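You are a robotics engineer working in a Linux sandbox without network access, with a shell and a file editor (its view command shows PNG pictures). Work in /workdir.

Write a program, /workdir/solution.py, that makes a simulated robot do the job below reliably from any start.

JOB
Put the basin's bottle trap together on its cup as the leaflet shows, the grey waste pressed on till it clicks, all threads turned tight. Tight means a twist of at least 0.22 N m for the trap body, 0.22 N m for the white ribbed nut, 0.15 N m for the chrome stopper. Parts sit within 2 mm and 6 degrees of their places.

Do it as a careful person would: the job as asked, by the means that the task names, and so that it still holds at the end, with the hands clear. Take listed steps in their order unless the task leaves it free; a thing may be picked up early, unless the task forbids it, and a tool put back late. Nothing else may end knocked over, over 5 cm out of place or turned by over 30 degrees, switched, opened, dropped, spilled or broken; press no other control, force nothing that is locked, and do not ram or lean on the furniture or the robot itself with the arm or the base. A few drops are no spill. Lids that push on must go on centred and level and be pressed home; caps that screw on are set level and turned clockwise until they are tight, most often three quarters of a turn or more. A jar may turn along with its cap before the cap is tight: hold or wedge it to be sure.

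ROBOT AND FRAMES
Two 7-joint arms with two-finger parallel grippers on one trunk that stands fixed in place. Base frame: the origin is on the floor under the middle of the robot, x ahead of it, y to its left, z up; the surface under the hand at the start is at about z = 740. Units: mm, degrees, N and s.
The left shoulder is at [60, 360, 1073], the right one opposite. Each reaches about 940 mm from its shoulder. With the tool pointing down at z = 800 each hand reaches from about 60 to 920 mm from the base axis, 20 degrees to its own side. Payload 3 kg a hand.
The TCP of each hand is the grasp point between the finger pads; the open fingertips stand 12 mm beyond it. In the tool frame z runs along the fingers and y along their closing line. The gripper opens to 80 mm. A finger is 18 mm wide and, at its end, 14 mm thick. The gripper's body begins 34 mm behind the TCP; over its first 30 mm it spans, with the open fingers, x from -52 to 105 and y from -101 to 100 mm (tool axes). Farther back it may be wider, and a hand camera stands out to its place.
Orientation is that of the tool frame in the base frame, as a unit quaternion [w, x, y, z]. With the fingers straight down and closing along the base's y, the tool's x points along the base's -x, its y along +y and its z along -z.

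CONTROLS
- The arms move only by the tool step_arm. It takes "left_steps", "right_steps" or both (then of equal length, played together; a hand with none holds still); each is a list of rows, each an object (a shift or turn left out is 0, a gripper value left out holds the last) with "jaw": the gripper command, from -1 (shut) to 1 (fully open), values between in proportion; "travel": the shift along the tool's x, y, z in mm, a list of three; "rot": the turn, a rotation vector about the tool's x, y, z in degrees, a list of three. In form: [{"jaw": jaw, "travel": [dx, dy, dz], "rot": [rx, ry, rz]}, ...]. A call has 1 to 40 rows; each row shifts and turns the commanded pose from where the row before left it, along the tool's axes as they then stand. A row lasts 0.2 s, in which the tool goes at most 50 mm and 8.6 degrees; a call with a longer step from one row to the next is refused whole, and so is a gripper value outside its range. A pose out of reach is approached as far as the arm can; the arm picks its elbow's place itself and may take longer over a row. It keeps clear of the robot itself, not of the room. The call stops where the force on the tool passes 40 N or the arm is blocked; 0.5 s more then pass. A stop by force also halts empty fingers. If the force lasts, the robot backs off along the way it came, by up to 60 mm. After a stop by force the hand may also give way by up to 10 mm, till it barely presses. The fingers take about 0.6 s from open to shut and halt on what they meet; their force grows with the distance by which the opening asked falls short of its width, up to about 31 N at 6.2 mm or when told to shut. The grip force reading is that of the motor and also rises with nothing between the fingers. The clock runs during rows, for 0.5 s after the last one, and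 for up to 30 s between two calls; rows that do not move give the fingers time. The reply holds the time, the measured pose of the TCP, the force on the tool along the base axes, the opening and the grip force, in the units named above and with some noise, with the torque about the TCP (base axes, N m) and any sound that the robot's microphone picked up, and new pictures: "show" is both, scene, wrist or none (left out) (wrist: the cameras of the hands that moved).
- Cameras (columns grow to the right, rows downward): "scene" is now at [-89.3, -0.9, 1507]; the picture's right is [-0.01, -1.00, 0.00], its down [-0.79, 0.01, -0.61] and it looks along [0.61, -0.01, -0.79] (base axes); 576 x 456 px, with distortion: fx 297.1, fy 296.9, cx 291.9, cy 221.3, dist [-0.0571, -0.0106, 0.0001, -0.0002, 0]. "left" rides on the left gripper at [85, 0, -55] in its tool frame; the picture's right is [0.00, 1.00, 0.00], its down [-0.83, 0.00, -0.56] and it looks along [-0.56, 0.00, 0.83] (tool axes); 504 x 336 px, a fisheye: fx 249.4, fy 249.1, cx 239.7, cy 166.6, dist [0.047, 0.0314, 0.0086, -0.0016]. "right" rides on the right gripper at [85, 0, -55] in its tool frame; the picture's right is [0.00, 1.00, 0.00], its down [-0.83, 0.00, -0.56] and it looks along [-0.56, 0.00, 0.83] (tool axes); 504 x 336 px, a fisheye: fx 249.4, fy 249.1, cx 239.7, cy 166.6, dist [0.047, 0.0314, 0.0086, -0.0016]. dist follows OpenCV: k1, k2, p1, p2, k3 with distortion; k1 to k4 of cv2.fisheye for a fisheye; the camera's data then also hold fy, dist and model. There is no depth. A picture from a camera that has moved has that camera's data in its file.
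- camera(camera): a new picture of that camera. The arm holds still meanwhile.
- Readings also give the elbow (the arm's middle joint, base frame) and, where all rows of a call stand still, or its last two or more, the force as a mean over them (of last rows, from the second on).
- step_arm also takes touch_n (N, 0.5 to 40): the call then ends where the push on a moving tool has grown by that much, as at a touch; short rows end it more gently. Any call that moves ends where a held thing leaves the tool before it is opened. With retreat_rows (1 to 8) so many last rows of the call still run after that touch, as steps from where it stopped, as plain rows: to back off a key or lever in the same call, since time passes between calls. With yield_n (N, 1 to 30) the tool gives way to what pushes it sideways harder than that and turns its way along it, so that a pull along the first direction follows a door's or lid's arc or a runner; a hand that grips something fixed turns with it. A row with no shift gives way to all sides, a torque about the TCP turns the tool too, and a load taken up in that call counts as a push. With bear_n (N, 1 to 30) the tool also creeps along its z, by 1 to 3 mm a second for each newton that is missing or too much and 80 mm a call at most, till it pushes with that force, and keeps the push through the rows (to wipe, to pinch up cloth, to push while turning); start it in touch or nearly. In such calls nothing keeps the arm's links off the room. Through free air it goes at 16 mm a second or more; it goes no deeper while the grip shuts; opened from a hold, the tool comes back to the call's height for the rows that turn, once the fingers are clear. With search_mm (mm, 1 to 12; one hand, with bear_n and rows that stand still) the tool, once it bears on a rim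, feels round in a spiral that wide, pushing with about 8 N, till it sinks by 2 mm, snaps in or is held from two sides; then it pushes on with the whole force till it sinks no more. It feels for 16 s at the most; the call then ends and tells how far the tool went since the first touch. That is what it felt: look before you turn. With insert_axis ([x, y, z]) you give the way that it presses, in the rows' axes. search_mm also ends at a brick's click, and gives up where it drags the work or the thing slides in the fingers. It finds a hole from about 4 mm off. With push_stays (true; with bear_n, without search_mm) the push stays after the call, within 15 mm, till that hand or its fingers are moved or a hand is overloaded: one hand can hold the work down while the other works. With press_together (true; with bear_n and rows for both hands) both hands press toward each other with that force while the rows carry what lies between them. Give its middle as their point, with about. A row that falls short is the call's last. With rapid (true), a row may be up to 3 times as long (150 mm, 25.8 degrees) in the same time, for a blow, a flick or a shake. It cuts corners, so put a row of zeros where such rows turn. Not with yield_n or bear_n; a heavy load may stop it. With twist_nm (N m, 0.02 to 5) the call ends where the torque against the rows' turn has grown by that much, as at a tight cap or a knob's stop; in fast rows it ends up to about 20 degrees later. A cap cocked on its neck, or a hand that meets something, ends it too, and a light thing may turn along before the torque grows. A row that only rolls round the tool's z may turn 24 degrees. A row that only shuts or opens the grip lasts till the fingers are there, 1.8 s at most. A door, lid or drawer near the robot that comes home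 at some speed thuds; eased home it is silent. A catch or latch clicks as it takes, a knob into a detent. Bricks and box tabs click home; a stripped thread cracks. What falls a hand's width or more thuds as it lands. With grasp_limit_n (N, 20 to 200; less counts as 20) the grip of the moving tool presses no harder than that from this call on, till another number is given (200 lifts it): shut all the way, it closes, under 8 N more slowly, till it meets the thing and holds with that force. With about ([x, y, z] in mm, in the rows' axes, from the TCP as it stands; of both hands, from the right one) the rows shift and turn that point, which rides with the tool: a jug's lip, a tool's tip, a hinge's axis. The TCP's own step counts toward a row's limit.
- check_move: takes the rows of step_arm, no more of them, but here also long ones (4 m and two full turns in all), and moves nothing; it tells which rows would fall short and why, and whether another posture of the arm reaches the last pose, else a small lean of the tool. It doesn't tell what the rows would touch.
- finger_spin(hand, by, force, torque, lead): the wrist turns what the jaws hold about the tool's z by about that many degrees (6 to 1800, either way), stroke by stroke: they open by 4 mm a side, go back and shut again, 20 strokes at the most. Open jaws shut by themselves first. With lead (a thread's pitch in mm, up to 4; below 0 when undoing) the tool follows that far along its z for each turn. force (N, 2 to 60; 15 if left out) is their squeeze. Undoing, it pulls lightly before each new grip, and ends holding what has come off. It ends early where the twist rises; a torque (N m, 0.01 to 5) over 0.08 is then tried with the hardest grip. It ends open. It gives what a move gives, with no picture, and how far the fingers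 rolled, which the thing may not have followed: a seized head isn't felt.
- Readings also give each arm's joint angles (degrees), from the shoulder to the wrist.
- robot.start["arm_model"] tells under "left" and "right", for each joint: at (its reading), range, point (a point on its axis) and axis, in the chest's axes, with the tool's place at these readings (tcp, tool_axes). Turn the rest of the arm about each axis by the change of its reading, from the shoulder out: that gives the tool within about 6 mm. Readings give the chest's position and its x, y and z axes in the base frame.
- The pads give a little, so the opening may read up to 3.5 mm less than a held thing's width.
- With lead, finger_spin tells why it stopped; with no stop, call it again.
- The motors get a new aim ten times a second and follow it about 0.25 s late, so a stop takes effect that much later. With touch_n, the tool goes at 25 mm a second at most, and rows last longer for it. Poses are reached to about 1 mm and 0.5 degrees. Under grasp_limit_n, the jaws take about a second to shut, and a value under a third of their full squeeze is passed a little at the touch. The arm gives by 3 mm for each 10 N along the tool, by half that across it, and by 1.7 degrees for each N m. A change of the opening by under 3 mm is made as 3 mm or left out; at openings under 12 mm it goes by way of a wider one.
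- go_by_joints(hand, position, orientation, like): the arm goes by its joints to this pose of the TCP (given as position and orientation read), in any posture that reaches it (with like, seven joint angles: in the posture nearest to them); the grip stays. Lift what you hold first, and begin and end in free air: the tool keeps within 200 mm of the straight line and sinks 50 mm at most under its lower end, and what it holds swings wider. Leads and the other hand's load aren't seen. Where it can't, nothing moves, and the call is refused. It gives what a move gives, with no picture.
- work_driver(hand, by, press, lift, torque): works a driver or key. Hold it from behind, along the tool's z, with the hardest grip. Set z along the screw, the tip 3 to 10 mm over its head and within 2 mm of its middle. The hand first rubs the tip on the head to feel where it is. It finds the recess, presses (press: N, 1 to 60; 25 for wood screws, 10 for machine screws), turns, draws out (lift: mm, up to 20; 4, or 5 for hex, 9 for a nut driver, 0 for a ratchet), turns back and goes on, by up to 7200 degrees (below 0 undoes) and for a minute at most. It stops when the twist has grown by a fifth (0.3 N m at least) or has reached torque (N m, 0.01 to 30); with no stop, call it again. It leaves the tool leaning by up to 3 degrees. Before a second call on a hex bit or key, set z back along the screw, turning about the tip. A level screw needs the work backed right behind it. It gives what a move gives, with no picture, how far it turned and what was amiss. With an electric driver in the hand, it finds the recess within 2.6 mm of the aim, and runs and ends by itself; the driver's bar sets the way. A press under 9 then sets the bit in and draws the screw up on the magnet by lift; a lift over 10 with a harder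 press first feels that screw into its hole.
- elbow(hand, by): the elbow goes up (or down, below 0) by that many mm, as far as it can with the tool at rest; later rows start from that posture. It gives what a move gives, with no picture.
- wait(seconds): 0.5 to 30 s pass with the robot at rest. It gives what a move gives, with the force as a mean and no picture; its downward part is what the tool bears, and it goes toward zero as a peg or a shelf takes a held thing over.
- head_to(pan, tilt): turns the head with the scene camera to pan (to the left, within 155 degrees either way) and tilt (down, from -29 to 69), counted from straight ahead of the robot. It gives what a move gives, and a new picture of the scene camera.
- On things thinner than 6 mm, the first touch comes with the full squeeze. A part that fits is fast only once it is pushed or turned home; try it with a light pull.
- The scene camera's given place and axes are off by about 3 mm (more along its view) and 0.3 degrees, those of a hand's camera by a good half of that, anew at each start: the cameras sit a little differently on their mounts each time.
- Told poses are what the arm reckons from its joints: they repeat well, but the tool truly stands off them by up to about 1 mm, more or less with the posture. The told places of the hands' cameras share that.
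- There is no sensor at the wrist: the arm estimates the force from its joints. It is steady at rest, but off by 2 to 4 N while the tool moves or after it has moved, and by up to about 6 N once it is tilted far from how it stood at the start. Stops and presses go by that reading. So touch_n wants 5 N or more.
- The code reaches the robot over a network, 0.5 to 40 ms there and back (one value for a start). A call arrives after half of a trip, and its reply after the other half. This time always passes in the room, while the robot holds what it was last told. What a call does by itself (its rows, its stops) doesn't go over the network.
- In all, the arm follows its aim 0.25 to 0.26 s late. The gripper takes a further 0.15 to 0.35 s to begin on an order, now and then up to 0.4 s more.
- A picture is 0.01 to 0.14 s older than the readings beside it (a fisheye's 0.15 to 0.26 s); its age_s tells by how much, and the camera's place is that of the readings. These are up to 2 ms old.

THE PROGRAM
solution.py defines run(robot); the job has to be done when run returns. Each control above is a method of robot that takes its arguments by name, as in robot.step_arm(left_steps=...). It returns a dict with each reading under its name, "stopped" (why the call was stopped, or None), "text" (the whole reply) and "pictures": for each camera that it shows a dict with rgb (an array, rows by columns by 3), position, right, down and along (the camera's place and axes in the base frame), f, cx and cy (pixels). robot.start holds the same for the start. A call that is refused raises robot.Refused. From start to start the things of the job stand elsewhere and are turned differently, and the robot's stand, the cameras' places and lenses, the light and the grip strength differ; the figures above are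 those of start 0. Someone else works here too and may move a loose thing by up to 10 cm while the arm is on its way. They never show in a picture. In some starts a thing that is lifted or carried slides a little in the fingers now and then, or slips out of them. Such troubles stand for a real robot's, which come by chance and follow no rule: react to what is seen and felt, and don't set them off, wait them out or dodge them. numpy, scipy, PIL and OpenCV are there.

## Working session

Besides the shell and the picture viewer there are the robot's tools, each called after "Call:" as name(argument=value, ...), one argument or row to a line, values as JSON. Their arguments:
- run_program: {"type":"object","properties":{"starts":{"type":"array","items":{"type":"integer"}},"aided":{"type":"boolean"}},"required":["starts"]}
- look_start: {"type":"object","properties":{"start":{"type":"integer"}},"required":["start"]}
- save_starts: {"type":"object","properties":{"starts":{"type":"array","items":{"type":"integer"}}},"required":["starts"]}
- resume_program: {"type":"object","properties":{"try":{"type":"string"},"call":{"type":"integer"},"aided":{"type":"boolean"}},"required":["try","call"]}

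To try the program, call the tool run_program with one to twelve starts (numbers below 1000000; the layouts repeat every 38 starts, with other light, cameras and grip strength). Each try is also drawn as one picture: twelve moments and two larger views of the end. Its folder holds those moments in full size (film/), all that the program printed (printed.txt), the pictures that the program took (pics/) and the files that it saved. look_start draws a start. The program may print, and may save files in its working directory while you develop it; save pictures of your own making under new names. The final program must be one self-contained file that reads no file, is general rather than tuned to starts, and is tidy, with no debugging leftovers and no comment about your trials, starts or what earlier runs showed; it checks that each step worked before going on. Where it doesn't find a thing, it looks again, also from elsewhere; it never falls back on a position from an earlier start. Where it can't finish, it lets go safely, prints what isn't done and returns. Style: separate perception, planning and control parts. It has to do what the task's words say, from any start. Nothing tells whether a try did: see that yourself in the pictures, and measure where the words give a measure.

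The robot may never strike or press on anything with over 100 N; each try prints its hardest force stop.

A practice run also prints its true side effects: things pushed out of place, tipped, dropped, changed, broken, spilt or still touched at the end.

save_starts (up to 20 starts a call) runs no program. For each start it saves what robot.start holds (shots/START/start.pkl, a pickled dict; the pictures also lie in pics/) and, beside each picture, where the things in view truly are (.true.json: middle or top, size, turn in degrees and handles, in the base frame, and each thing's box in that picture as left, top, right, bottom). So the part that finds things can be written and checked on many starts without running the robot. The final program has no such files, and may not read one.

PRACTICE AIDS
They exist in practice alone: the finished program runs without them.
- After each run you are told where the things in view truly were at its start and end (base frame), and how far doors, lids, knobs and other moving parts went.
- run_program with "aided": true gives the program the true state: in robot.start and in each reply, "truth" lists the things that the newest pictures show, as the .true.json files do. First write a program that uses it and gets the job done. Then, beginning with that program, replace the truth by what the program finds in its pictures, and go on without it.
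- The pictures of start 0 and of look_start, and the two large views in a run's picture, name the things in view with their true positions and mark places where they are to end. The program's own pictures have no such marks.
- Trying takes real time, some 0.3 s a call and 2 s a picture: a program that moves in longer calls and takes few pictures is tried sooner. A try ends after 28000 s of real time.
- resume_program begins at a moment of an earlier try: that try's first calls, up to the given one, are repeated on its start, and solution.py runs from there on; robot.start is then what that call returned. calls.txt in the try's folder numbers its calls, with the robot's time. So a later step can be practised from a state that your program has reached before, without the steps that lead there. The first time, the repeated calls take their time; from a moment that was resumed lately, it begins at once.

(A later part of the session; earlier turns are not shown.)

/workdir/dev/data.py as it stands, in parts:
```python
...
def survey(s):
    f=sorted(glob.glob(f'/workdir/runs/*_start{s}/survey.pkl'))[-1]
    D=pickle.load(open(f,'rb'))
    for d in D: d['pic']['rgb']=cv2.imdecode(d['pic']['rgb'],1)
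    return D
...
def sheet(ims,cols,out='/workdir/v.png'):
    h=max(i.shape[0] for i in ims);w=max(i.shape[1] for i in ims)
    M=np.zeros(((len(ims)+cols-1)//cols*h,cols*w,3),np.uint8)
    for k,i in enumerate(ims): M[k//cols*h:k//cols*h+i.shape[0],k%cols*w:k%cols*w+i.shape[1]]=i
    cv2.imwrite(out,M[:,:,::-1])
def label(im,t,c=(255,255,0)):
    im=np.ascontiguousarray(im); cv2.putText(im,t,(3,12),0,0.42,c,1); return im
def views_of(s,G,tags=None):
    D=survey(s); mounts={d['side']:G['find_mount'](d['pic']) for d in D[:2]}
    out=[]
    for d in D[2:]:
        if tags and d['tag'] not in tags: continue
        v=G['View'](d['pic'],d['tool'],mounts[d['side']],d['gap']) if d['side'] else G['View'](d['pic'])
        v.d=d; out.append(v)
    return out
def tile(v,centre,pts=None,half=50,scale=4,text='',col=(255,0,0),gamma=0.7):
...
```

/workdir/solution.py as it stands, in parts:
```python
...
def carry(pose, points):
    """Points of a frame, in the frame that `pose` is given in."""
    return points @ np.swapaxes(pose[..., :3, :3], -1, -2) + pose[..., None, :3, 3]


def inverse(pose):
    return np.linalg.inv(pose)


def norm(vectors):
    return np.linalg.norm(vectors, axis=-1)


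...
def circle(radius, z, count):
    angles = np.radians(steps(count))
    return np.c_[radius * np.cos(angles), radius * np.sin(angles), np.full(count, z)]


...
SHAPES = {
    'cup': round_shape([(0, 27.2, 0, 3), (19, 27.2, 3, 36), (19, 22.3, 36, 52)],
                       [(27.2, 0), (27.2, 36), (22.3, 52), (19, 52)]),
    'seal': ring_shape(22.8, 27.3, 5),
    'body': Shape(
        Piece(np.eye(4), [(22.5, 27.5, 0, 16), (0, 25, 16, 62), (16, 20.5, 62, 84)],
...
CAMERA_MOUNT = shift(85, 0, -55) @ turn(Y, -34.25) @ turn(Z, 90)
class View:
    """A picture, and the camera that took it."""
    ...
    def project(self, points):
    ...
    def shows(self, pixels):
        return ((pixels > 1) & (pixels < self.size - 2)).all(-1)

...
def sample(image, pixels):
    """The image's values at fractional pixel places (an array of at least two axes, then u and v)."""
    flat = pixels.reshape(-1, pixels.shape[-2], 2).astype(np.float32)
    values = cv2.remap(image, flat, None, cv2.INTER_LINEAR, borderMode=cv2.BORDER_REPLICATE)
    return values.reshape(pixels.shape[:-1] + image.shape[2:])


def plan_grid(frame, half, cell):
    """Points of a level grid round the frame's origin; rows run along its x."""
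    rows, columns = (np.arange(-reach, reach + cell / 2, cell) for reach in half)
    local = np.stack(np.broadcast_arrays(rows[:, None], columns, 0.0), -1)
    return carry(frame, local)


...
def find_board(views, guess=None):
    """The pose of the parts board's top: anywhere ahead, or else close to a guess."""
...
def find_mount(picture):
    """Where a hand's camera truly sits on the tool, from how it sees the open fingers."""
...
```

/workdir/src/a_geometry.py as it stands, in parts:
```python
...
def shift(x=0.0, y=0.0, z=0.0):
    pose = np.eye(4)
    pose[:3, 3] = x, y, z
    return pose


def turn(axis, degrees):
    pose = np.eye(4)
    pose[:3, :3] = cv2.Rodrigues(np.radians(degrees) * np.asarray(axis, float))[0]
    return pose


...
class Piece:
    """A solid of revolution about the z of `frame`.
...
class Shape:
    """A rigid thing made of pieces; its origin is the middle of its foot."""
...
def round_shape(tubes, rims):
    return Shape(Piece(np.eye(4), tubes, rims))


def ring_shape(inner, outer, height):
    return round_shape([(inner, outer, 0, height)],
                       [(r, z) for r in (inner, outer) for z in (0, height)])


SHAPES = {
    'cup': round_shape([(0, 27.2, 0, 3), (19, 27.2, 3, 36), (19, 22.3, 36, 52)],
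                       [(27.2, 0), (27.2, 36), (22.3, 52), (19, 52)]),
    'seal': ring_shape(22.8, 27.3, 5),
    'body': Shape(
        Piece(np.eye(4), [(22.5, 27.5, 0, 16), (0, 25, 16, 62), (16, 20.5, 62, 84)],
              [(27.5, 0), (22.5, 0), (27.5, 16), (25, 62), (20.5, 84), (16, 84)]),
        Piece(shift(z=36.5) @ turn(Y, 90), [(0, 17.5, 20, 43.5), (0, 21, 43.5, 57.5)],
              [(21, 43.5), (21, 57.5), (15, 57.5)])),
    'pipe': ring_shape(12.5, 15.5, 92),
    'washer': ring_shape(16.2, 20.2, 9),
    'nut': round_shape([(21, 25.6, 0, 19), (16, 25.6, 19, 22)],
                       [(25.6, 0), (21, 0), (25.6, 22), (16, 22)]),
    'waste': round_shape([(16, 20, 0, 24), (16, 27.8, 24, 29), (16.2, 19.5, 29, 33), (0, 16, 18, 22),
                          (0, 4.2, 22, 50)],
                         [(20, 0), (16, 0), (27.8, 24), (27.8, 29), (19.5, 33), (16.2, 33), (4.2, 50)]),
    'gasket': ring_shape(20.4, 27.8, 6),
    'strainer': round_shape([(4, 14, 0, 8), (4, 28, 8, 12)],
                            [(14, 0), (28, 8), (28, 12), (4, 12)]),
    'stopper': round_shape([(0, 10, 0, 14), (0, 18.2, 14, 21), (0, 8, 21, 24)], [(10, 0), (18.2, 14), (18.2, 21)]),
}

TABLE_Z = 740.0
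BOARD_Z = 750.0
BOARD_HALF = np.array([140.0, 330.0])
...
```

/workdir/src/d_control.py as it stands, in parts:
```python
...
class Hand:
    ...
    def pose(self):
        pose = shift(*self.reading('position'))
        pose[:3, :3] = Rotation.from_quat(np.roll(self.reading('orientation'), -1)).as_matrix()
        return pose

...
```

```bash
cd /workdir && cat src/c_planning.py src/d_control.py dev/data.py dev/build.sh dev/survey.py
```

```text
# ======================================================================
# Planning
# ======================================================================

class Kinematics:
    """Forward and inverse kinematics of one arm, for many postures at once."""

    def __init__(self, model, chest):
        self.zero = np.array(model['at'])
        self.low, self.high = np.array(model['range']).T
        self.points = carry(chest, np.array(model['point']))
        axes = np.array(model['axis']) @ chest[:3, :3].T
        self.axes = axes / norm(axes)[:, None]
        self.cross = np.array([np.cross(np.eye(3), axis) for axis in self.axes])
        tool = shift(*model['tcp'])
        tool[:3, :3] = Rotation.from_matrix(np.array(model['tool_axes']).T).as_matrix()
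        self.tool = chest @ tool

    def forward(self, joints):
        """Tool poses, and a point on and the direction of each joint's axis."""
        angles = np.radians(joints - self.zero)[:, :, None, None]
        turns = np.eye(3) + np.sin(angles) * self.cross + (1 - np.cos(angles)) * (self.cross @ self.cross)
        link = np.tile(np.eye(4), (len(joints), 1, 1))
        points, axes = np.empty((2, len(joints), 7, 3))
        for j in range(7):
            points[:, j] = link[:, :3, :3] @ self.points[j] + link[:, :3, 3]
            axes[:, j] = link[:, :3, :3] @ self.axes[j]
            link[:, :3, :3] = link[:, :3, :3] @ turns[:, j]
            link[:, :3, 3] = points[:, j] - link[:, :3, :3] @ self.points[j]
        return link @ self.tool, points, axes

    def solve(self, targets, joints, rounds=40):
        """Postures near `joints` for the target poses, and which of them get there."""
        joints = np.array(np.broadcast_to(joints, (len(targets), 7)), float)
        middle, half = (self.low + self.high) / 2, (self.high - self.low) / 2
        for left in range(rounds, -1, -1):
            tools, points, axes = self.forward(joints)
            twist = Rotation.from_matrix(targets[:, :3, :3] @ tools[:, :3, :3].transpose(0, 2, 1))
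            error = np.c_[(targets[:, :3, 3] - tools[:, :3, 3]) / 300, twist.as_rotvec()][..., None]
            if not left:
                break
            columns = np.concatenate([np.cross(axes, tools[:, None, :3, 3] - points) / 300, axes], 2)
            jacobian = columns.transpose(0, 2, 1)
            ease = -np.radians(joints) * [0, 0, 0.25, 0, 0.05, 0, 0] - 0.5 * ((joints - middle) / half) ** 7
            ease = ease[..., None] * (left > 8)
            step = (ease + columns @ np.linalg.solve(jacobian @ columns + 2e-3 * np.eye(6),
                                                     error - jacobian @ ease))[..., 0]
            step *= np.minimum(1, 0.4 / (abs(step).max(1, keepdims=True) + 1e-9))
            joints = np.clip(joints + np.degrees(step), self.low + 5, self.high - 5)
        return joints, norm(error[..., 0]) < 2e-3

    def strain(self, joints):
        """How awkward postures are: near limits, stretched out or with the elbow swung aside."""
        room = np.minimum(joints - self.low, self.high - joints)
        return ((np.maximum(25 - room, 0) ** 2).sum(-1) / 200 + (joints[..., 2] / 60) ** 2
                + (np.maximum(45 - joints[..., 3], 0) / 15) ** 2
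                + (np.maximum(20 - joints[..., 5], 0) / 10) ** 2)

    def postures(self, targets):
        """The easiest posture for each target pose and its strain (infinite out of reach)."""
        seeds = np.array([[0, 15, 0, 110, 0, 55, roll] for roll in (-160, -45, 70)], float)
        joints, reached = self.solve(np.repeat(targets, len(seeds), 0), np.tile(seeds, (len(targets), 1)))
        strain = np.where(reached, self.strain(joints), np.inf).reshape(len(targets), -1)
        best = np.arange(len(targets)) * len(seeds) + strain.argmin(1)
        return joints[best], strain.min(1)

    def arm_balls(self, joints):
        """Middles and radii of balls that cover the forearm and the wrist."""
        _, points, axes = self.forward(joints)
        elbow, wrist = points[:, 3], points[:, 5]
        middles = [wrist + share * (elbow - wrist) for share in (0, 0.25, 0.5, 0.75, 1)]
        middles += [wrist + 65 * side * axes[:, 5] for side in (-1, 1)]
        return np.stack(middles, 1), np.array([65, 70, 70, 70, 75, 55, 55], float)


def room_of(distance, poses, balls):
    """The least free space round the balls at each pose, by a distance function."""
    return (distance(carry(poses, balls[:, :3])) - balls[:, 3]).min(-1)


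def arm_room(world, kinematics, joints):
    middles, radii = kinematics.arm_balls(joints)
    return (world.distance(middles) - radii).min(-1)


def plan_look(world, hand, target, distance, elevations=(75, 60), headings=steps(12), unlike=None):
    """Tool pose, posture and cost for a free view of the target, or None.

    `unlike` is a camera position that the new one should lie well to the side of.
    """
    cameras = np.array([shift(*target) @ turn(Z, heading) @ turn(Y, 90 + elevation) @ turn(Z, 90)
                        @ shift(z=-distance) for elevation in elevations for heading in headings])
    tools = cameras @ turn(X, -6) @ inverse(hand.mount)
    sight = target + (cameras[:, None, :3, 3] - target) * np.linspace(75 / distance, 1, 8)[:, None]
    cost = np.maximum(35 - world.things_distance(sight).min(1), 0) / 5
    if unlike is not None:
        cost += np.maximum(0.75 - norm(cameras[:, :3, 3] - unlike) / distance, 0) * 12
    cost[room_of(world.distance, tools, hand.balls()) < 25] = np.inf
    joints, strain = hand.kinematics.postures(tools)
    cost += strain + norm(joints - hand.joints) / 150
    cost[arm_room(world, hand.kinematics, joints) < 25] = np.inf
    best = cost.argmin()
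    return (tools[best], joints[best], cost[best]) if np.isfinite(cost[best]) else None


def plan_rest(world, hand):
    """Tool pose and posture for an idle hand: up, back, and as far aside as the wall allows."""
    spots = np.array([[380, aside if hand.side == 'left' else -aside, 1150.0] for aside in range(520, 200, -20)])
    goal = shift(*spots[np.argmax(world.wall_distance(spots) > 150)]) @ TOOL_DOWN
    return goal, hand.kinematics.postures(goal[None])[0][0]


def plan_route(world, hand, goal, goal_joints):
    """How to get to a pose: (where to rise to, pose and posture to swing to), or None.

    The last bit, from the end of the swing to the goal, is a straight line.
    """
    kinematics, balls = hand.kinematics, hand.balls()
    ends = np.array([hand.pose, goal])
    wanted = min(25.0, room_of(world.distance, ends, balls).min() - 2)
    heights = np.array([0, 50, 110, 180, 260])
    raised = [kinematics.solve(moved(np.tile(end, (len(heights), 1, 1)), heights[:, None] * Z), joints)[0]
              for end, joints in zip(ends, (hand.joints, goal_joints))]
    raised[0][0], raised[1][0] = hand.joints, goal_joints
    tools = [kinematics.forward(joints)[0] for joints in raised]
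    tools[0][0], tools[1][0] = ends
    for up, down in sorted(itertools.product(range(len(heights)), repeat=2), key=sum):
        swing = np.linspace(raised[0][up], raised[1][down], 40)
        legs = np.vstack([np.linspace(hand.joints, raised[0][up], 8), np.linspace(raised[1][down], goal_joints, 8)])
        if (room_of(world.distance, kinematics.forward(swing)[0], balls).min() > 25
                and arm_room(world, kinematics, swing).min() > 15
                and room_of(world.distance, kinematics.forward(legs)[0], balls).min() > min(wanted, 6)):
            return tools[0][up] if up else None, tools[1][down], raised[1][down]
    return None


# ======================================================================
# Control
# ======================================================================

class Rig:
    """The robot and its newest readings."""

    def __init__(self, robot):
        self.robot = robot
        self.readings = dict(robot.start)
        self.world = World()
        chest = shift(*robot.start['chest position'])
        chest[:3, :3] = np.array(robot.start['chest axes']).T
        self.hands = [Hand(self, side, Kinematics(robot.start['arm_model'][side], chest))
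                      for side in ('left', 'right')]

    def call(self, control, **arguments):
        try:
            reply = getattr(self.robot, control)(**arguments)
        except self.robot.Refused as refusal:
            raise Trouble(f'{control} was refused: {refusal}') from refusal
        self.readings.update(reply)
        return reply

    def other(self, hand):
        return self.hands[hand is self.hands[0]]

    def call_on(self, hand):
        """Gets the other arm out of this one's way."""
        self.other(hand).park()
        self.world.idle_arm = self.other(hand).bulk()

    def look_ahead(self):
        """A picture of the table from the head."""
        return View(self.call('head_to', pan=0, tilt=46)['pictures']['scene'])


class Hand:
    """One arm with its gripper and its camera."""

    def __init__(self, rig, side, kinematics):
        self.rig, self.side, self.kinematics = rig, side, kinematics
        self.mount = CAMERA_MOUNT.copy()
        self.load = None          # the held Thing, with its pose in the tool frame
        self.parked = False

    def reading(self, name):
        return np.array(self.rig.readings[f'{self.side}_{name}'], float)

    @property
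    def pose(self):
        pose = shift(*self.reading('position'))
        pose[:3, :3] = Rotation.from_quat(np.roll(self.reading('orientation'), -1)).as_matrix()
        return pose

    @property
    def joints(self):
        return self.reading('joint angles')

    @property
    def gap(self):
        return float(self.reading('finger_gap'))

    def balls(self):
        """Balls in the tool frame that cover the hand and what it holds."""
        balls = hand_balls(self.gap)
        if self.load is None:
            return balls
        hull = carry(self.load.pose, self.load.shape.hull)
        return np.vstack([balls, np.c_[hull, np.ones(len(hull))]])

    def bulk(self):
        """A few big balls in the base frame that cover the hand and the forearm."""
        middles, radii = self.kinematics.arm_balls(self.joints[None])
        hand = carry(self.pose, np.array([[0, 0, -70.0], [0, 0, -180]]))
        return np.c_[np.vstack([middles[0], hand]), np.r_[radii, 115, 75]]

    def play(self, rows, **options):
        """Runs rows of step_arm, up to the first stop."""
        self.parked = False
        for first in range(0, len(rows), 40):
            reply = self.rig.call('step_arm', **{f'{self.side}_steps': rows[first:first + 40]}, **options)
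            if reply['stopped']:
                break
        return reply

    def rows_to(self, target, stride, swivel=7.0):
        """Rows that lead straight from the present pose to the target."""
        change = inverse(self.pose) @ target
        twist = Rotation.from_matrix(change[:3, :3]).as_rotvec()
        count = int(np.ceil(max(norm(change[:3, 3]) / stride, np.degrees(norm(twist)) / swivel, 1)))
        return [{'travel': (change[:3, 3] @ cv2.Rodrigues(twist * row / count)[0] / count).tolist(),
                 'rot': np.degrees(twist / count).tolist()} for row in range(count)]

    def move(self, target, stride=35.0, within=None):
        """Goes straight to a pose through free air; `within` (mm) asks for corrections at the end."""
        for _ in range(4):
            reply = self.play(self.rows_to(target, stride))
            if reply['stopped']:
                raise Trouble(f"the {self.side} hand was stopped: {reply['stopped']}")
            off = norm(self.pose[:3, 3] - target[:3, 3])
            if within is None or off < within:
                break
        if off > 6:
            raise Trouble(f'the {self.side} hand fell {off:.0f} mm short')

    def travel(self, goal, joints):
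        """Goes to a pose anywhere, round and over what is in the way."""
        route = plan_route(self.rig.world, self, goal, joints)
        if route is None:
            raise Trouble(f'no free way for the {self.side} hand')
        rise, end, end_joints = route
        if rise is not None:
            self.move(rise)
        self.parked = False
        reply = self.rig.call('go_by_joints', hand=self.side, position=end[:3, 3].tolist(),
                              orientation=np.roll(Rotation.from_matrix(end[:3, :3]).as_quat(), 1).tolist(),
                              like=end_joints.tolist())
        if reply['stopped']:
            raise Trouble(f"the {self.side} hand was stopped: {reply['stopped']}")
        if norm(self.pose[:3, 3] - goal[:3, 3]) > 3:
            self.move(goal)

    def park(self):
        """Goes up and to its own side, out of the other arm's way."""
        if not self.parked:
            self.rig.world.idle_arm = self.rig.other(self).bulk()
            self.travel(*plan_rest(self.rig.world, self))
            self.parked = True

    def set_gap(self, gap, limit=200):
        return self.play([{'jaw': float(np.clip(gap / 40 - 1, -1, 1))}], grasp_limit_n=limit)

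    def look(self):
        """A picture from this hand's camera, with the arm at rest."""
        picture = self.play([{}], show='wrist')['pictures'][self.side]
        return View(picture, self.mount, self.pose[:3, 3], self.gap)
import pickle,glob,cv2,numpy as np
def survey(s):
    f=sorted(glob.glob(f'/workdir/runs/*_start{s}/survey.pkl'))[-1]
    D=pickle.load(open(f,'rb'))
    for d in D: d['pic']['rgb']=cv2.imdecode(d['pic']['rgb'],1)
    return D
def have(): return sorted({int(f.split('_start')[1].split('/')[0]) for f in glob.glob('/workdir/runs/*/survey.pkl')})
def sheet(ims,cols,out='/workdir/v.png'):
    h=max(i.shape[0] for i in ims);w=max(i.shape[1] for i in ims)
    M=np.zeros(((len(ims)+cols-1)//cols*h,cols*w,3),np.uint8)
    for k,i in enumerate(ims): M[k//cols*h:k//cols*h+i.shape[0],k%cols*w:k%cols*w+i.shape[1]]=i
    cv2.imwrite(out,M[:,:,::-1])
def label(im,t,c=(255,255,0)):
    im=np.ascontiguousarray(im); cv2.putText(im,t,(3,12),0,0.42,c,1); return im
def views_of(s,G,tags=None):
    D=survey(s); mounts={d['side']:G['find_mount'](d['pic']) for d in D[:2]}
    out=[]
    for d in D[2:]:
        if tags and d['tag'] not in tags: continue
        v=G['View'](d['pic'],d['tool'],mounts[d['side']],d['gap']) if d['side'] else G['View'](d['pic'])
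        v.d=d; out.append(v)
    return out
def tile(v,centre,pts=None,half=50,scale=4,text='',col=(255,0,0),gamma=0.7):
    c=np.round(v.project(np.array(centre,float))).astype(int)
    im=cv2.getRectSubPix(np.ascontiguousarray(v.rgb),(2*half+1,2*half+1),(float(np.clip(c[0],0,503)),float(np.clip(c[1],0,335))))
    c=np.clip(c,0,[503,335])
    im=cv2.resize((255*(im/255.)**gamma).astype(np.uint8),None,fx=scale,fy=scale,interpolation=cv2.INTER_CUBIC)
    if pts is not None:
        for q in pts: cv2.circle(im,tuple(int(x) for x in np.round((q-c+half+0.5)*scale-0.5)),1,col,-1)
    return label(im[::-1,::-1],text)
#!/bin/sh
cd /workdir; cat src/[a-z]_*.py "$@" > solution.py

import pickle
SHORT={'trap cup':'cup','red seal':'seal','trap body':'body','chrome pipe':'pipe','blue washer':'washer','white ribbed nut':'nut','grey waste':'waste','black gasket':'gasket','chrome strainer':'strainer','chrome stopper':'stopper','trap parts board':'board','trap leaflet':'leaflet'}
def run(robot):
    rig=Rig(robot); W=rig.world; T={}; data=[]
    def up():
        for t in rig.readings.get('truth') or []: T[SHORT.get(t['name'],t['name'])]=t
    def keep(tag,view,hand=None):
        up()
        pic=dict(view.picture); pic['rgb']=cv2.imencode('.png',pic['rgb'])[1]
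        data.append(dict(tag=tag,pic=pic,side=hand and hand.side,tool=hand and hand.pose,gap=hand and hand.gap,truth=dict(T),
                         seen=[SHORT.get(t['name'],t['name']) for t in rig.readings.get('truth') or []]))
    up()
    for h in rig.hands:
        data.append(dict(tag='start',pic={**robot.start['pictures'][h.side],'rgb':cv2.imencode('.png',robot.start['pictures'][h.side]['rgb'])[1]},side=h.side,tool=h.pose,gap=h.gap,truth=dict(T),seen=[]))
    v=[View(robot.start['pictures']['scene'])]; W.board=find_board(v); W.wall=find_wall(v,W.board)
    for h in rig.hands: h.park()
    v=[rig.look_ahead()]; keep('scene',v[0])
    W.board=find_board(v); W.wall=find_wall(v,W.board); W.leaflet=find_leaflet(v,W.board); print('wall',W.wall)
    def world():
        for n in SHAPES:
            if n in T:
                t=T[n]; r=np.hypot(*t['size'][:2])/2*0.75 if t['tilt']<10 else max(t['size'])/2+8
                W.things[n]=Thing(round_shape([(0,r,0,t['foot_top_z'][1]-740)],[]),shift(*t['centre'][:2],740))
    world()
    for h,sg in zip(rig.hands,(1,-1)):
        rig.call_on(h)
        for y in (330,210,90,-30):
            tgt=carry(W.board,np.array([[15,sg*y,0.]]))[0]
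            p=plan_look(W,h,tgt,300,elevations=(72,),headings=[heading_of(W.board[:3,0])-sg*90])
            if p is None: print('no overview',h.side,y); continue
            try: h.travel(*p[:2])
            except Trouble as e: print(e); continue
            keep('over',h.look(),h)
    world()
    left=[n for n in SHAPES if n in T]
    for h,sg in zip(rig.hands,(1,-1)):
        rig.call_on(h)
        for n in sorted([n for n in left if sg*T[n]['centre'][1]>=0],key=lambda n:-sg*T[n]['centre'][1]):
            prev=None
            for k in range(2):
                p=plan_look(W,h,np.array(T[n]['centre'],float),200 if n in('body','pipe') else 175,elevations=(75,60,48),unlike=prev)
                if p is None: print('no look',n); break
                try: h.travel(*p[:2])
                except Trouble as e: print(n,e); continue
                prev=(h.pose@h.mount)[:3,3]
                keep(n,h.look(),h); world()
    pickle.dump(data,open('survey.pkl','wb'))
    print('pictures',len(data),'time',rig.readings['time'])
```

```bash
cd /workdir; cat /tmp/vote.py; echo ------; cat /tmp/acc.py; echo -----; cat /tmp/rims.py | head -60; cat dev/lib1.py
```

```text
import sys,time,pickle; sys.path.insert(0,'dev')
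exec(open('solution.py').read())
from data import *
acc={}
for s in range(38):
    for v in views_of(s,globals(),SHAPES):
        n=v.d['tag']; t=v.d['truth'][n]
        if t['tilt']>1 or n=='body': continue
        sh=SHAPES[n]; p0=shift(*t['centre'][:2],t['foot_top_z'][0])
        p=refine(sh,p0,[v],(0.3,0.3,0,0,0,0))
        r=np.arange(1,32,0.25); z=np.arange(-3,sh.height+4,0.25) if n!='pipe' else np.r_[np.arange(-3,6,0.25),np.arange(84,97,0.25)]
        a0=heading_of(v.eye-p[:3,3])
        gx=cv2.Sobel(v.smooth,-1,1,0,ksize=1)/2; gy=cv2.Sobel(v.smooth,-1,0,1,ksize=1)/2
        for k,angs in enumerate([range(-100,101,20),range(0,360,30)]):
            tot=0
            for a in angs:
                a=np.radians(a+a0); P=p[:3,3]+np.stack(np.broadcast_arrays(r*np.cos(a),r*np.sin(a),z[:,None]),-1)
                px=v.project(P); d=v.project(P+0.1*np.array([-np.sin(a),np.cos(a),0]))-px; d/=norm(d)[...,None]
                g=norm(sample(gx,px)*d[...,1:]-sample(gy,px)*d[...,:1])/(sample(v.smooth,px).mean(-1)+25)
                tot=tot+np.sqrt(g)
            acc[n,k]=acc.get((n,k),0)+tot
        acc[n,'z']=z
ims=[]
for n in SHAPES:
    if n=='body': continue
    row=[]
    for k in (0,1):
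        m=acc[n,k]; m=(m-m.min())/(m.max()-m.min()); z=acc[n,'z']
        im=cv2.applyColorMap((255*m).astype(np.uint8),cv2.COLORMAP_TURBO)[:,:,::-1]; im=cv2.resize(im,None,fx=2.5,fy=2.5)
        for rr,zz in SHAPES[n].pieces[0].rims: cv2.circle(im,(int(((rr-1)*4+0.5)*2.5),int((np.argmin(abs(z-zz))+0.5)*2.5)),3,(255,255,255),1)
        mx=cv2.dilate(m,np.ones((9,7))); pk=[(float(1+j/4),float(z[i]),round(float(m[i,j]),2)) for i,j in zip(*np.nonzero((m==mx)&(m>0.4)))]
        print(n,k,sorted(pk,key=lambda x:-x[2])[:8])
        row.append(label(im[::-1],n))
    ims.append(np.hstack(row))
ims.sort(key=lambda i:-i.shape[0]); H=[]
rows=[ims[i:i+3] for i in (0,3,6)]
M=np.vstack([np.hstack([np.pad(i,((0,r[0].shape[0]-i.shape[0]+4),(0,6),(0,0))) for i in r]) for r in rows]); cv2.imwrite('v.png',M[:,:,::-1])
------
import sys,time,pickle; sys.path.insert(0,'dev')
exec(open('solution.py').read())
from data import *
np.set_printoptions(precision=2,suppress=True,linewidth=200)
R=[]
for s in range(38):
    for v in views_of(s,globals(),SHAPES):
        n=v.d['tag']; t=v.d['truth'][n]
        if t['tilt']>1 or n=='body': continue
        p0=shift(*t['centre'][:2],t['foot_top_z'][0])
        p=refine(SHAPES[n],p0,[v],(5,5,0,0,0,0))
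        e=p[:3,3]-p0[:3,3]; h=v.camera[:3,0]*[1,1,0]; h/=norm(h); f=np.cross(h,Z)
        el=np.degrees(np.arcsin((v.eye-p0[:3,3])[2]/norm(v.eye-p0[:3,3])))
        R.append((n,v.d['side'],e@h,e@f,e[0],e[1],el,s))
pickle.dump(R,open('/tmp/R.pkl','wb'))
for side in ('left','right'):
  for n in list(SHAPES)+[None]:
    a=np.array([r[2:] for r in R if r[1]==side and n in(r[0],None)])
    if len(a): print(side,n,len(a),'tool y, fwd, X, Y',np.median(a[:,:4],0),a[:,:4].std(0))
-----
import sys,time,pickle; sys.path.insert(0,'dev')
exec(open('solution.py').read())
from data import *
acc={}; E={}
for s in range(38):
    for v in views_of(s,globals(),SHAPES):
        n=v.d['tag']; t=v.d['truth'][n]
        if t['tilt']>1 or n=='body': continue
        sh=SHAPES[n]; p0=shift(*t['centre'][:2],t['foot_top_z'][0])
        p=refine(sh,p0,[v],(2,2,0,0,0,0))
        h=v.camera[:3,0]*[1,1,0]; h/=norm(h); e=p[:3,3]-p0[:3,3]; E.setdefault(n,[]).append((e@h,e@np.cross(h,Z)))
        tr=Trace(sh,p,v); o,c=tr.nearest_edges(2); L=tr.points-p[:3,3]; r=np.hypot(L[:,0],L[:,1])
        dr=((v.project(tr.points+0.1*L*[1,1,0]/r[:,None])-tr.pixels)*tr.normals).sum(1)*10; dz=((v.project(tr.points+0.1*Z)-tr.pixels)*tr.normals).sum(1)*10
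        rims=sh.pieces[0].rims
        for k in range(len(o)):
            key=(round(r[k],1),round(L[k,2],1)); key=key if key in rims else (key[0],'side')
            acc.setdefault(n,{}).setdefault(key,[]).append((dr[k],dz[k],o[k],c[k]))
for n in acc:
    e=np.array(E[n]); print(n,'bias',e.mean(0).round(2),'std',e.std(0).round(2))
    for key,a in acc[n].items():
        a=np.array(a); x=np.zeros(2)
        if len(a)<30: continue
        for _ in range(8):
            w=a[:,3]/(1+((a[:,2]-a[:,:2]@x)/0.6)**2); x=np.linalg.solve(a[:,:2].T*w@a[:,:2]+np.eye(2)*2,a[:,:2].T*w@a[:,2])
        print('   ',key[0],key[1],'n',len(a),'clear %.2f'%a[:,3].mean(),'dr %.2f dz %.2f'%tuple(x),'mad %.2f'%np.median(abs(a[:,2]-a[:,:2]@x)[a[:,3]>0.2]))
import numpy as np, cv2, pickle, json
from scipy.spatial.transform import Rotation as Rot
def q2R(q): return Rot.from_quat([q[1],q[2],q[3],q[0]]).as_matrix()
def R2q(R):
    x,y,z,w=Rot.from_matrix(R).as_quat(); return [float(w),float(x),float(y),float(z)]
DOWN=np.diag([-1.,1.,-1.])
def Rz(a): return Rot.from_euler('z',a,degrees=True).as_matrix()
def Ry(a): return Rot.from_euler('y',a,degrees=True).as_matrix()
def Rx(a): return Rot.from_euler('x',a,degrees=True).as_matrix()
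A=lambda *v: np.array(v,float)
class Bot:
    def __init__(s,robot):
        s.r=robot; s.last={}; s.n=0; s.truth={}; s.up(robot.start); s.cmd={}
        if 'left_position' not in s.last: s.up(robot.wait(seconds=0.5))
        for h in('left','right'): s.sync(h)
    def sync(s,h): s.cmd[h]=s.pose(h)
    def up(s,rep):
        s.last={**s.last,**rep}
        for t in rep.get('truth') or []: s.truth[t['name']]=t
        return rep
    def pose(s,h): return np.array(s.last[h+'_position'],float),q2R(s.last[h+'_orientation'])
    def rows(s,h,p,R,step=45,astep=8,jaw=None):
        p0,R0=s.cmd[h]
        rv=Rot.from_matrix(R0.T@R).as_rotvec(degrees=True)
        n=int(max(1,np.ceil(np.linalg.norm(p-p0)/step),np.ceil(np.linalg.norm(rv)/astep)))
        rows=[];Rc=R0
        for i in range(n):
            row={'travel':[float(v) for v in Rc.T@(p-p0)/n],'rot':[float(v) for v in rv/n]}
            if jaw is not None: row['jaw']=jaw/40-1
            rows.append(row); Rc=Rc@Rot.from_rotvec(rv/n,degrees=True).as_matrix()
        return rows
    def move(s,h,p,R=None,step=45,astep=8,jaw=None,free=True,**kw):
        p=np.array(p,float); R=s.cmd[h][1] if R is None else R
        rows=s.rows(h,p,R,step,astep,jaw)
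        for i in range(0,len(rows),40):
            rep=s.up(s.r.step_arm(**{h+'_steps':rows[i:i+40]},**kw))
            if rep['stopped']: print('STOPPED',rep['stopped']); s.sync(h); return rep
        s.cmd[h]=(p,R)
        e=np.linalg.norm(s.pose(h)[0]-p); ea=np.degrees(Rot.from_matrix(s.pose(h)[1].T@R).magnitude())
        if free and (e>1.5 or ea>1): print('OFF',round(e,1),round(ea,1),s.extra()); s.sync(h)
        if 'bear_n' in kw: s.sync(h)
        return rep
    def extra(s):
        return ' | '.join(l for l in s.last['text'].split('\n') if not l.startswith(('left_','right_','time','chest','head','truth')))
    def by(s,h,d,**kw): return s.move(h,s.cmd[h][0]+np.array(d,float),None,**kw)
    def raw(s,h,rows,**kw):
        rep=s.up(s.r.step_arm(**{h+'_steps':rows},**kw)); s.sync(h); return rep
    def jaw(s,h,gap,n=1,**kw):
        return s.up(s.r.step_arm(**{h+'_steps':[{'jaw':float(np.clip(gap/40-1,-1,1))}]*n},**kw))
    def snap(s,cam,tag=''):
        rep=s.up(s.r.camera(camera=cam)); pic=rep['pictures'][cam]
        s.n+=1
        name=f'my_{s.n:02d}_{cam}_{tag}'
        cv2.imwrite(name+'.png',pic['rgb'][:,:,::-1])
        pickle.dump({'pic':pic,'truth':rep.get('truth'),'rep':{k:v for k,v in s.last.items() if k not in('pictures','truth')}},open(name+'.pkl','wb'))
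        return pic
    def look(s,h,target,dist,yaw=0,pitch=90,tag='',roll=0):
        R=Rz(yaw)@Ry(pitch)@Rx(roll)@Ry(-55.7)@DOWN
        along=R@np.array([-0.5635,0,0.8261])
        p=np.array(target,float)-along*dist-R@np.array([85,0,-55.])
        s.move(h,p,R)
        return s.snap(h,tag)
    def st(s,h,tag=''):
        l=s.last
        print(tag,h[0],'t',l['time'],l[h+'_position'],'F',l[h+'_ft_force'],'T',l[h+'_ft_torque'],'gap',l[h+'_finger_gap'],l[h+'_grip_force'],s.extra())
    def tr(s,*names):
        for n in names:
            t=[t for k,t in s.truth.items() if n in k][0]; print('   TRUE',n,t['centre'],'yaw',t['yaw'],'tilt',t['tilt'],t['foot_top_z'])
    def c(s,n): return np.array([t for k,t in s.truth.items() if n in k][0]['centre'],float)
```

View /workdir/start0/pics/000_scene.png

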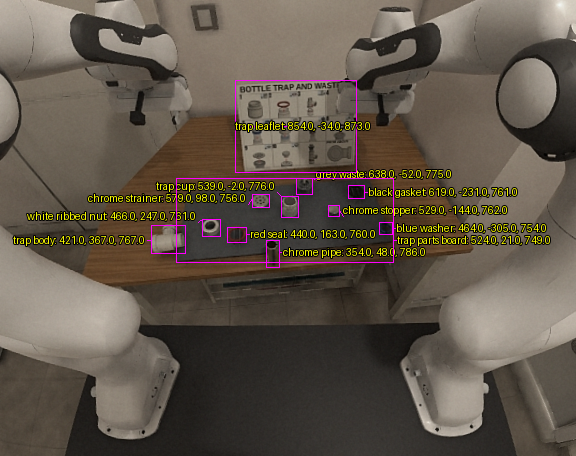

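```bash
cd /workdir && python3 - <<'E'
import re
p='src/a_geometry.py'; s=open(p).read()
a=s.index("SHAPES = {"); b=s.index("TABLE_Z =")
s=s[:a]+'''SHAPES = {
    'cup': round_shape([(0, 27.4, 0, 3), (19.3, 27.4, 3, 36), (19.3, 22.3, 36, 52)],
                       [(27.4, 1.5), (27.4, 36), (22.3, 52), (19.3, 52)]),
    'seal': ring_shape(23.0, 27.3, 5),
    'body': Shape(
        Piece(np.eye(4), [(22.5, 27.5, 0, 16), (0, 25, 16, 62), (16, 20.5, 62, 84)],
              [(27.5, 0), (22.5, 0), (27.5, 16), (25, 62), (20.5, 84), (16, 84)]),
        Piece(shift(z=36.5) @ turn(Y, 90), [(0, 17.5, 20, 43.5), (0, 21, 43.5, 57.5)],
              [(21, 43.5), (21, 57.5), (15, 57.5)])),
    'pipe': ring_shape(12.9, 15.7, 92),
    'washer': ring_shape(16.4, 20.2, 9),
    'nut': round_shape([(21, 25.6, 0, 19), (16.3, 25.6, 19, 22)],
                       [(25.6, 1.2), (21, 0), (25.6, 21.2), (16.3, 22)]),
    'waste': round_shape([(16.6, 20, 0, 25), (16.6, 28, 25, 29), (16.6, 19.5, 29, 33), (0, 16.6, 18, 22),
                          (0, 4, 22, 50)],
                         [(20, 0), (16.6, 0), (28, 25.2), (28, 29), (19.5, 33), (16.6, 33), (3.7, 50)]),
    'gasket': ring_shape(20.5, 27.9, 6),
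    'strainer': round_shape([(4, 14, 0, 8.5), (4, 28, 8.5, 12)],
                            [(14, 0), (28, 8.5), (28, 11.4), (4, 12.4)]),
    'stopper': round_shape([(0, 10, 0, 12.7), (0, 18.1, 12.7, 21), (0, 8, 21, 24)],
                           [(10, 0), (18.1, 12.7), (18.1, 21)]),
}

'''+s[b:]
open(p,'w').write(s)
p='src/d_control.py'; s=open(p).read()
s=s.replace("return View(picture, self.mount, self.pose[:3, 3], self.gap)","return View(picture, self.pose, self.mount, self.gap)")
s=s.replace("self.mount = CAMERA_MOUNT.copy()","self.mount = find_mount(rig.robot.start['pictures'][side])")
open(p,'w').write(s)
E
dev/build.sh; cat > /tmp/a.py <<'E'
import sys; sys.path.insert(0,'dev')
exec(open('solution.py').read())
from data import *
D=survey(22)
print([d['tag'] for d in D]); print(D[5]['truth']['waste'],D[5]['truth']['body'])
sheet([label(d['pic']['rgb'][::-1,::-1],d['tag']) for d in D if d['tag']=='over'],3)
E
python3 /tmp/a.py
```

```text
['start', 'start', 'scene', 'over', 'over', 'over', 'over', 'over', 'over', 'over', 'over', 'strainer', 'strainer', 'body', 'body', 'nut', 'nut', 'seal', 'seal', 'cup', 'cup', 'gasket', 'gasket', 'washer', 'washer', 'stopper', 'stopper', 'waste', 'waste', 'pipe', 'pipe']
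{'name': 'grey waste', 'centre': [786.0, -106.0, 761.0], 'size': [55.0, 55.0, 50.0], 'yaw': 36.0, 'tilt': 139, 'foot_top_z': [718.0, 803.0]} {'name': 'trap body', 'centre': [692.0, 207.0, 770.0], 'size': [85.0, 55.0, 84.0], 'yaw': 162.0, 'tilt': 104, 'foot_top_z': [732.0, 807.0]}
```

View /workdir/v.png

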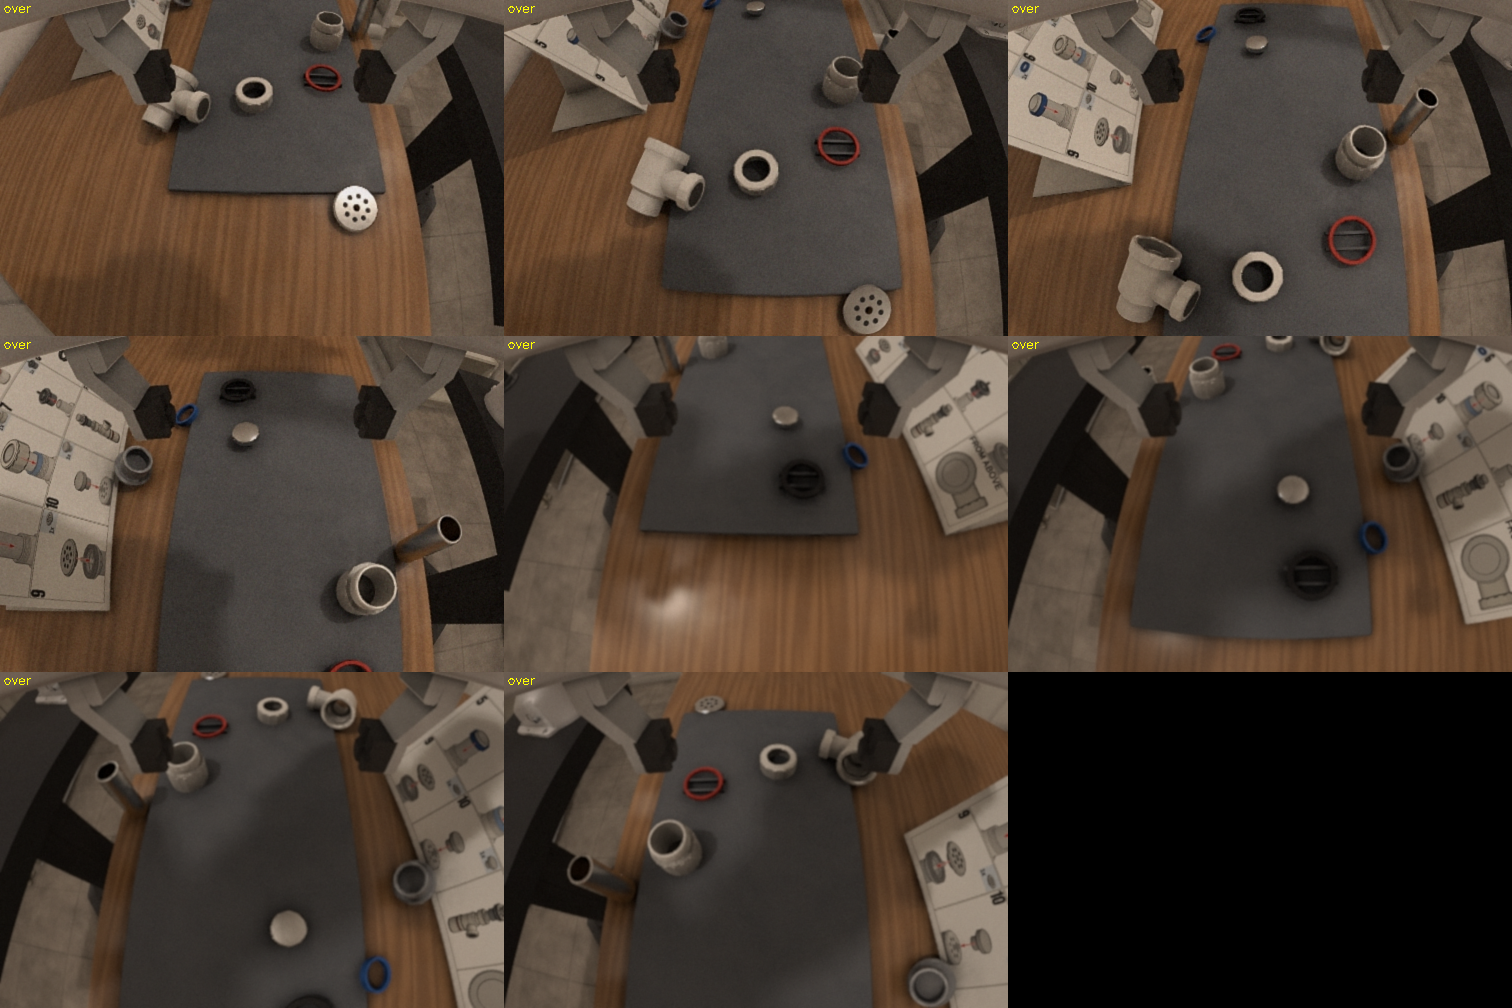

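```bash
cd /workdir && cat > /tmp/a.py <<'E'
import sys; sys.path.insert(0,'dev')
exec(open('solution.py').read())
from data import *
ims=[]
for s in range(38):
    v=views_of(s,globals(),['body'])[0]; t=v.d['truth']['body']
    ims.append(tile(v,t['centre'],half=85,scale=1.15,text=f"{s} t{t['tilt']} z{t['centre'][2]:.0f}"))
sheet(ims,8)
E
python3 /tmp/a.py
```

```text
(no output)
```

View /workdir/v.png

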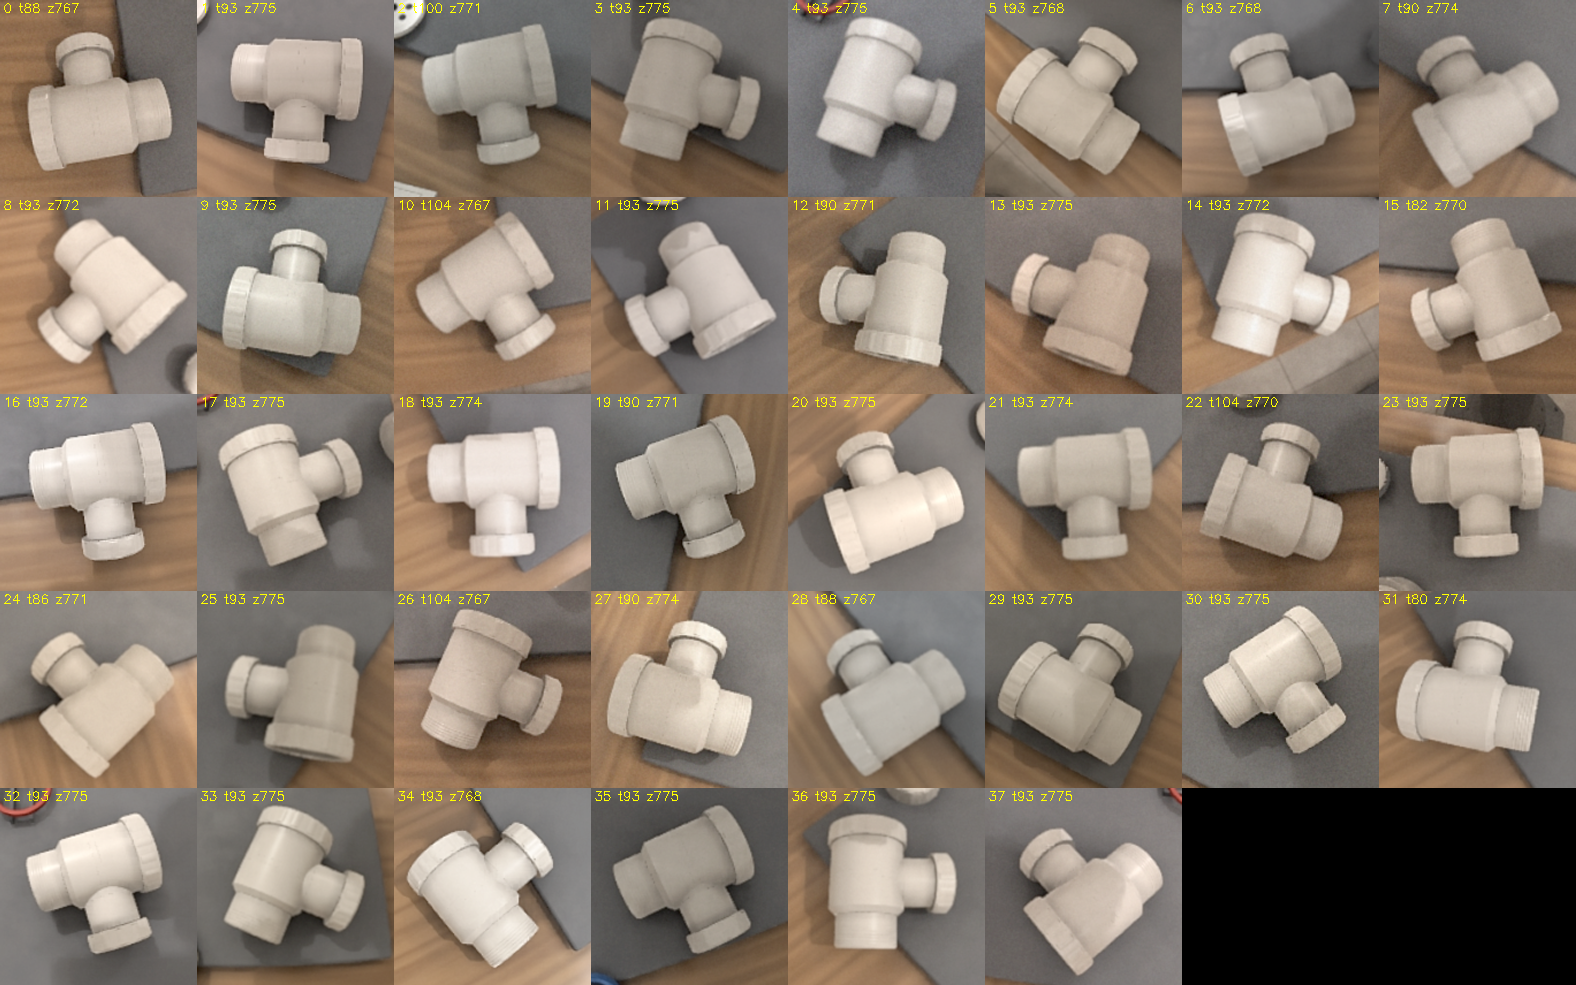

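```bash
cd /workdir && cat > /tmp/cand.py <<'E'
import sys,time,pickle; sys.path.insert(0,'dev')
exec(open('solution.py').read())
from data import *
def standing_out(view):
    small=cv2.resize(view.rgb,None,fx=.5,fy=.5,interpolation=cv2.INTER_AREA)
    ground=cv2.resize(cv2.medianBlur(small,51),None,fx=2,fy=2).astype(np.float32)
    d=view.tone-np.log(ground+4)
    m=d.mean(-1,keepdims=True)
    return np.minimum(np.hypot(m[...,0]/0.5,norm(d-m)/0.25),1)
ims=[]
for s in map(int,sys.argv[1:]):
    V=views_of(s,globals(),['scene','over']); sc=V[:1]; V=V[1:]
    b=find_board(sc); b=find_board(V,b)
    P=plan_grid(b@shift(z=8),(260,450),2.0); tot=0;w=0
    for v in V:
        px=v.project(P); sight=v.eye-P; k=v.shows(px)*(sight[...,2]/norm(sight))**4*(px[...,1]<225)
        tot=tot+k*sample(standing_out(v),px); w=w+k
    m=tot/(w+1e-6)
    im=np.repeat((255*m).astype(np.uint8)[...,None],3,2).copy()
    for n,t in V[-1].d['truth'].items():
        if n in SHAPES:
            l=carry(inverse(b),np.array([t['centre']],float))[0]; cv2.circle(im,(int((l[1]+450)/2),int((l[0]+260)/2)),2,(255,0,0),-1)
    ims.append(label(im,str(s)))
sheet(ims,3)
E
python3 /tmp/cand.py 0 1 2 6 13 20 22 23 26 32 33 35
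```

```text
(no output)
```

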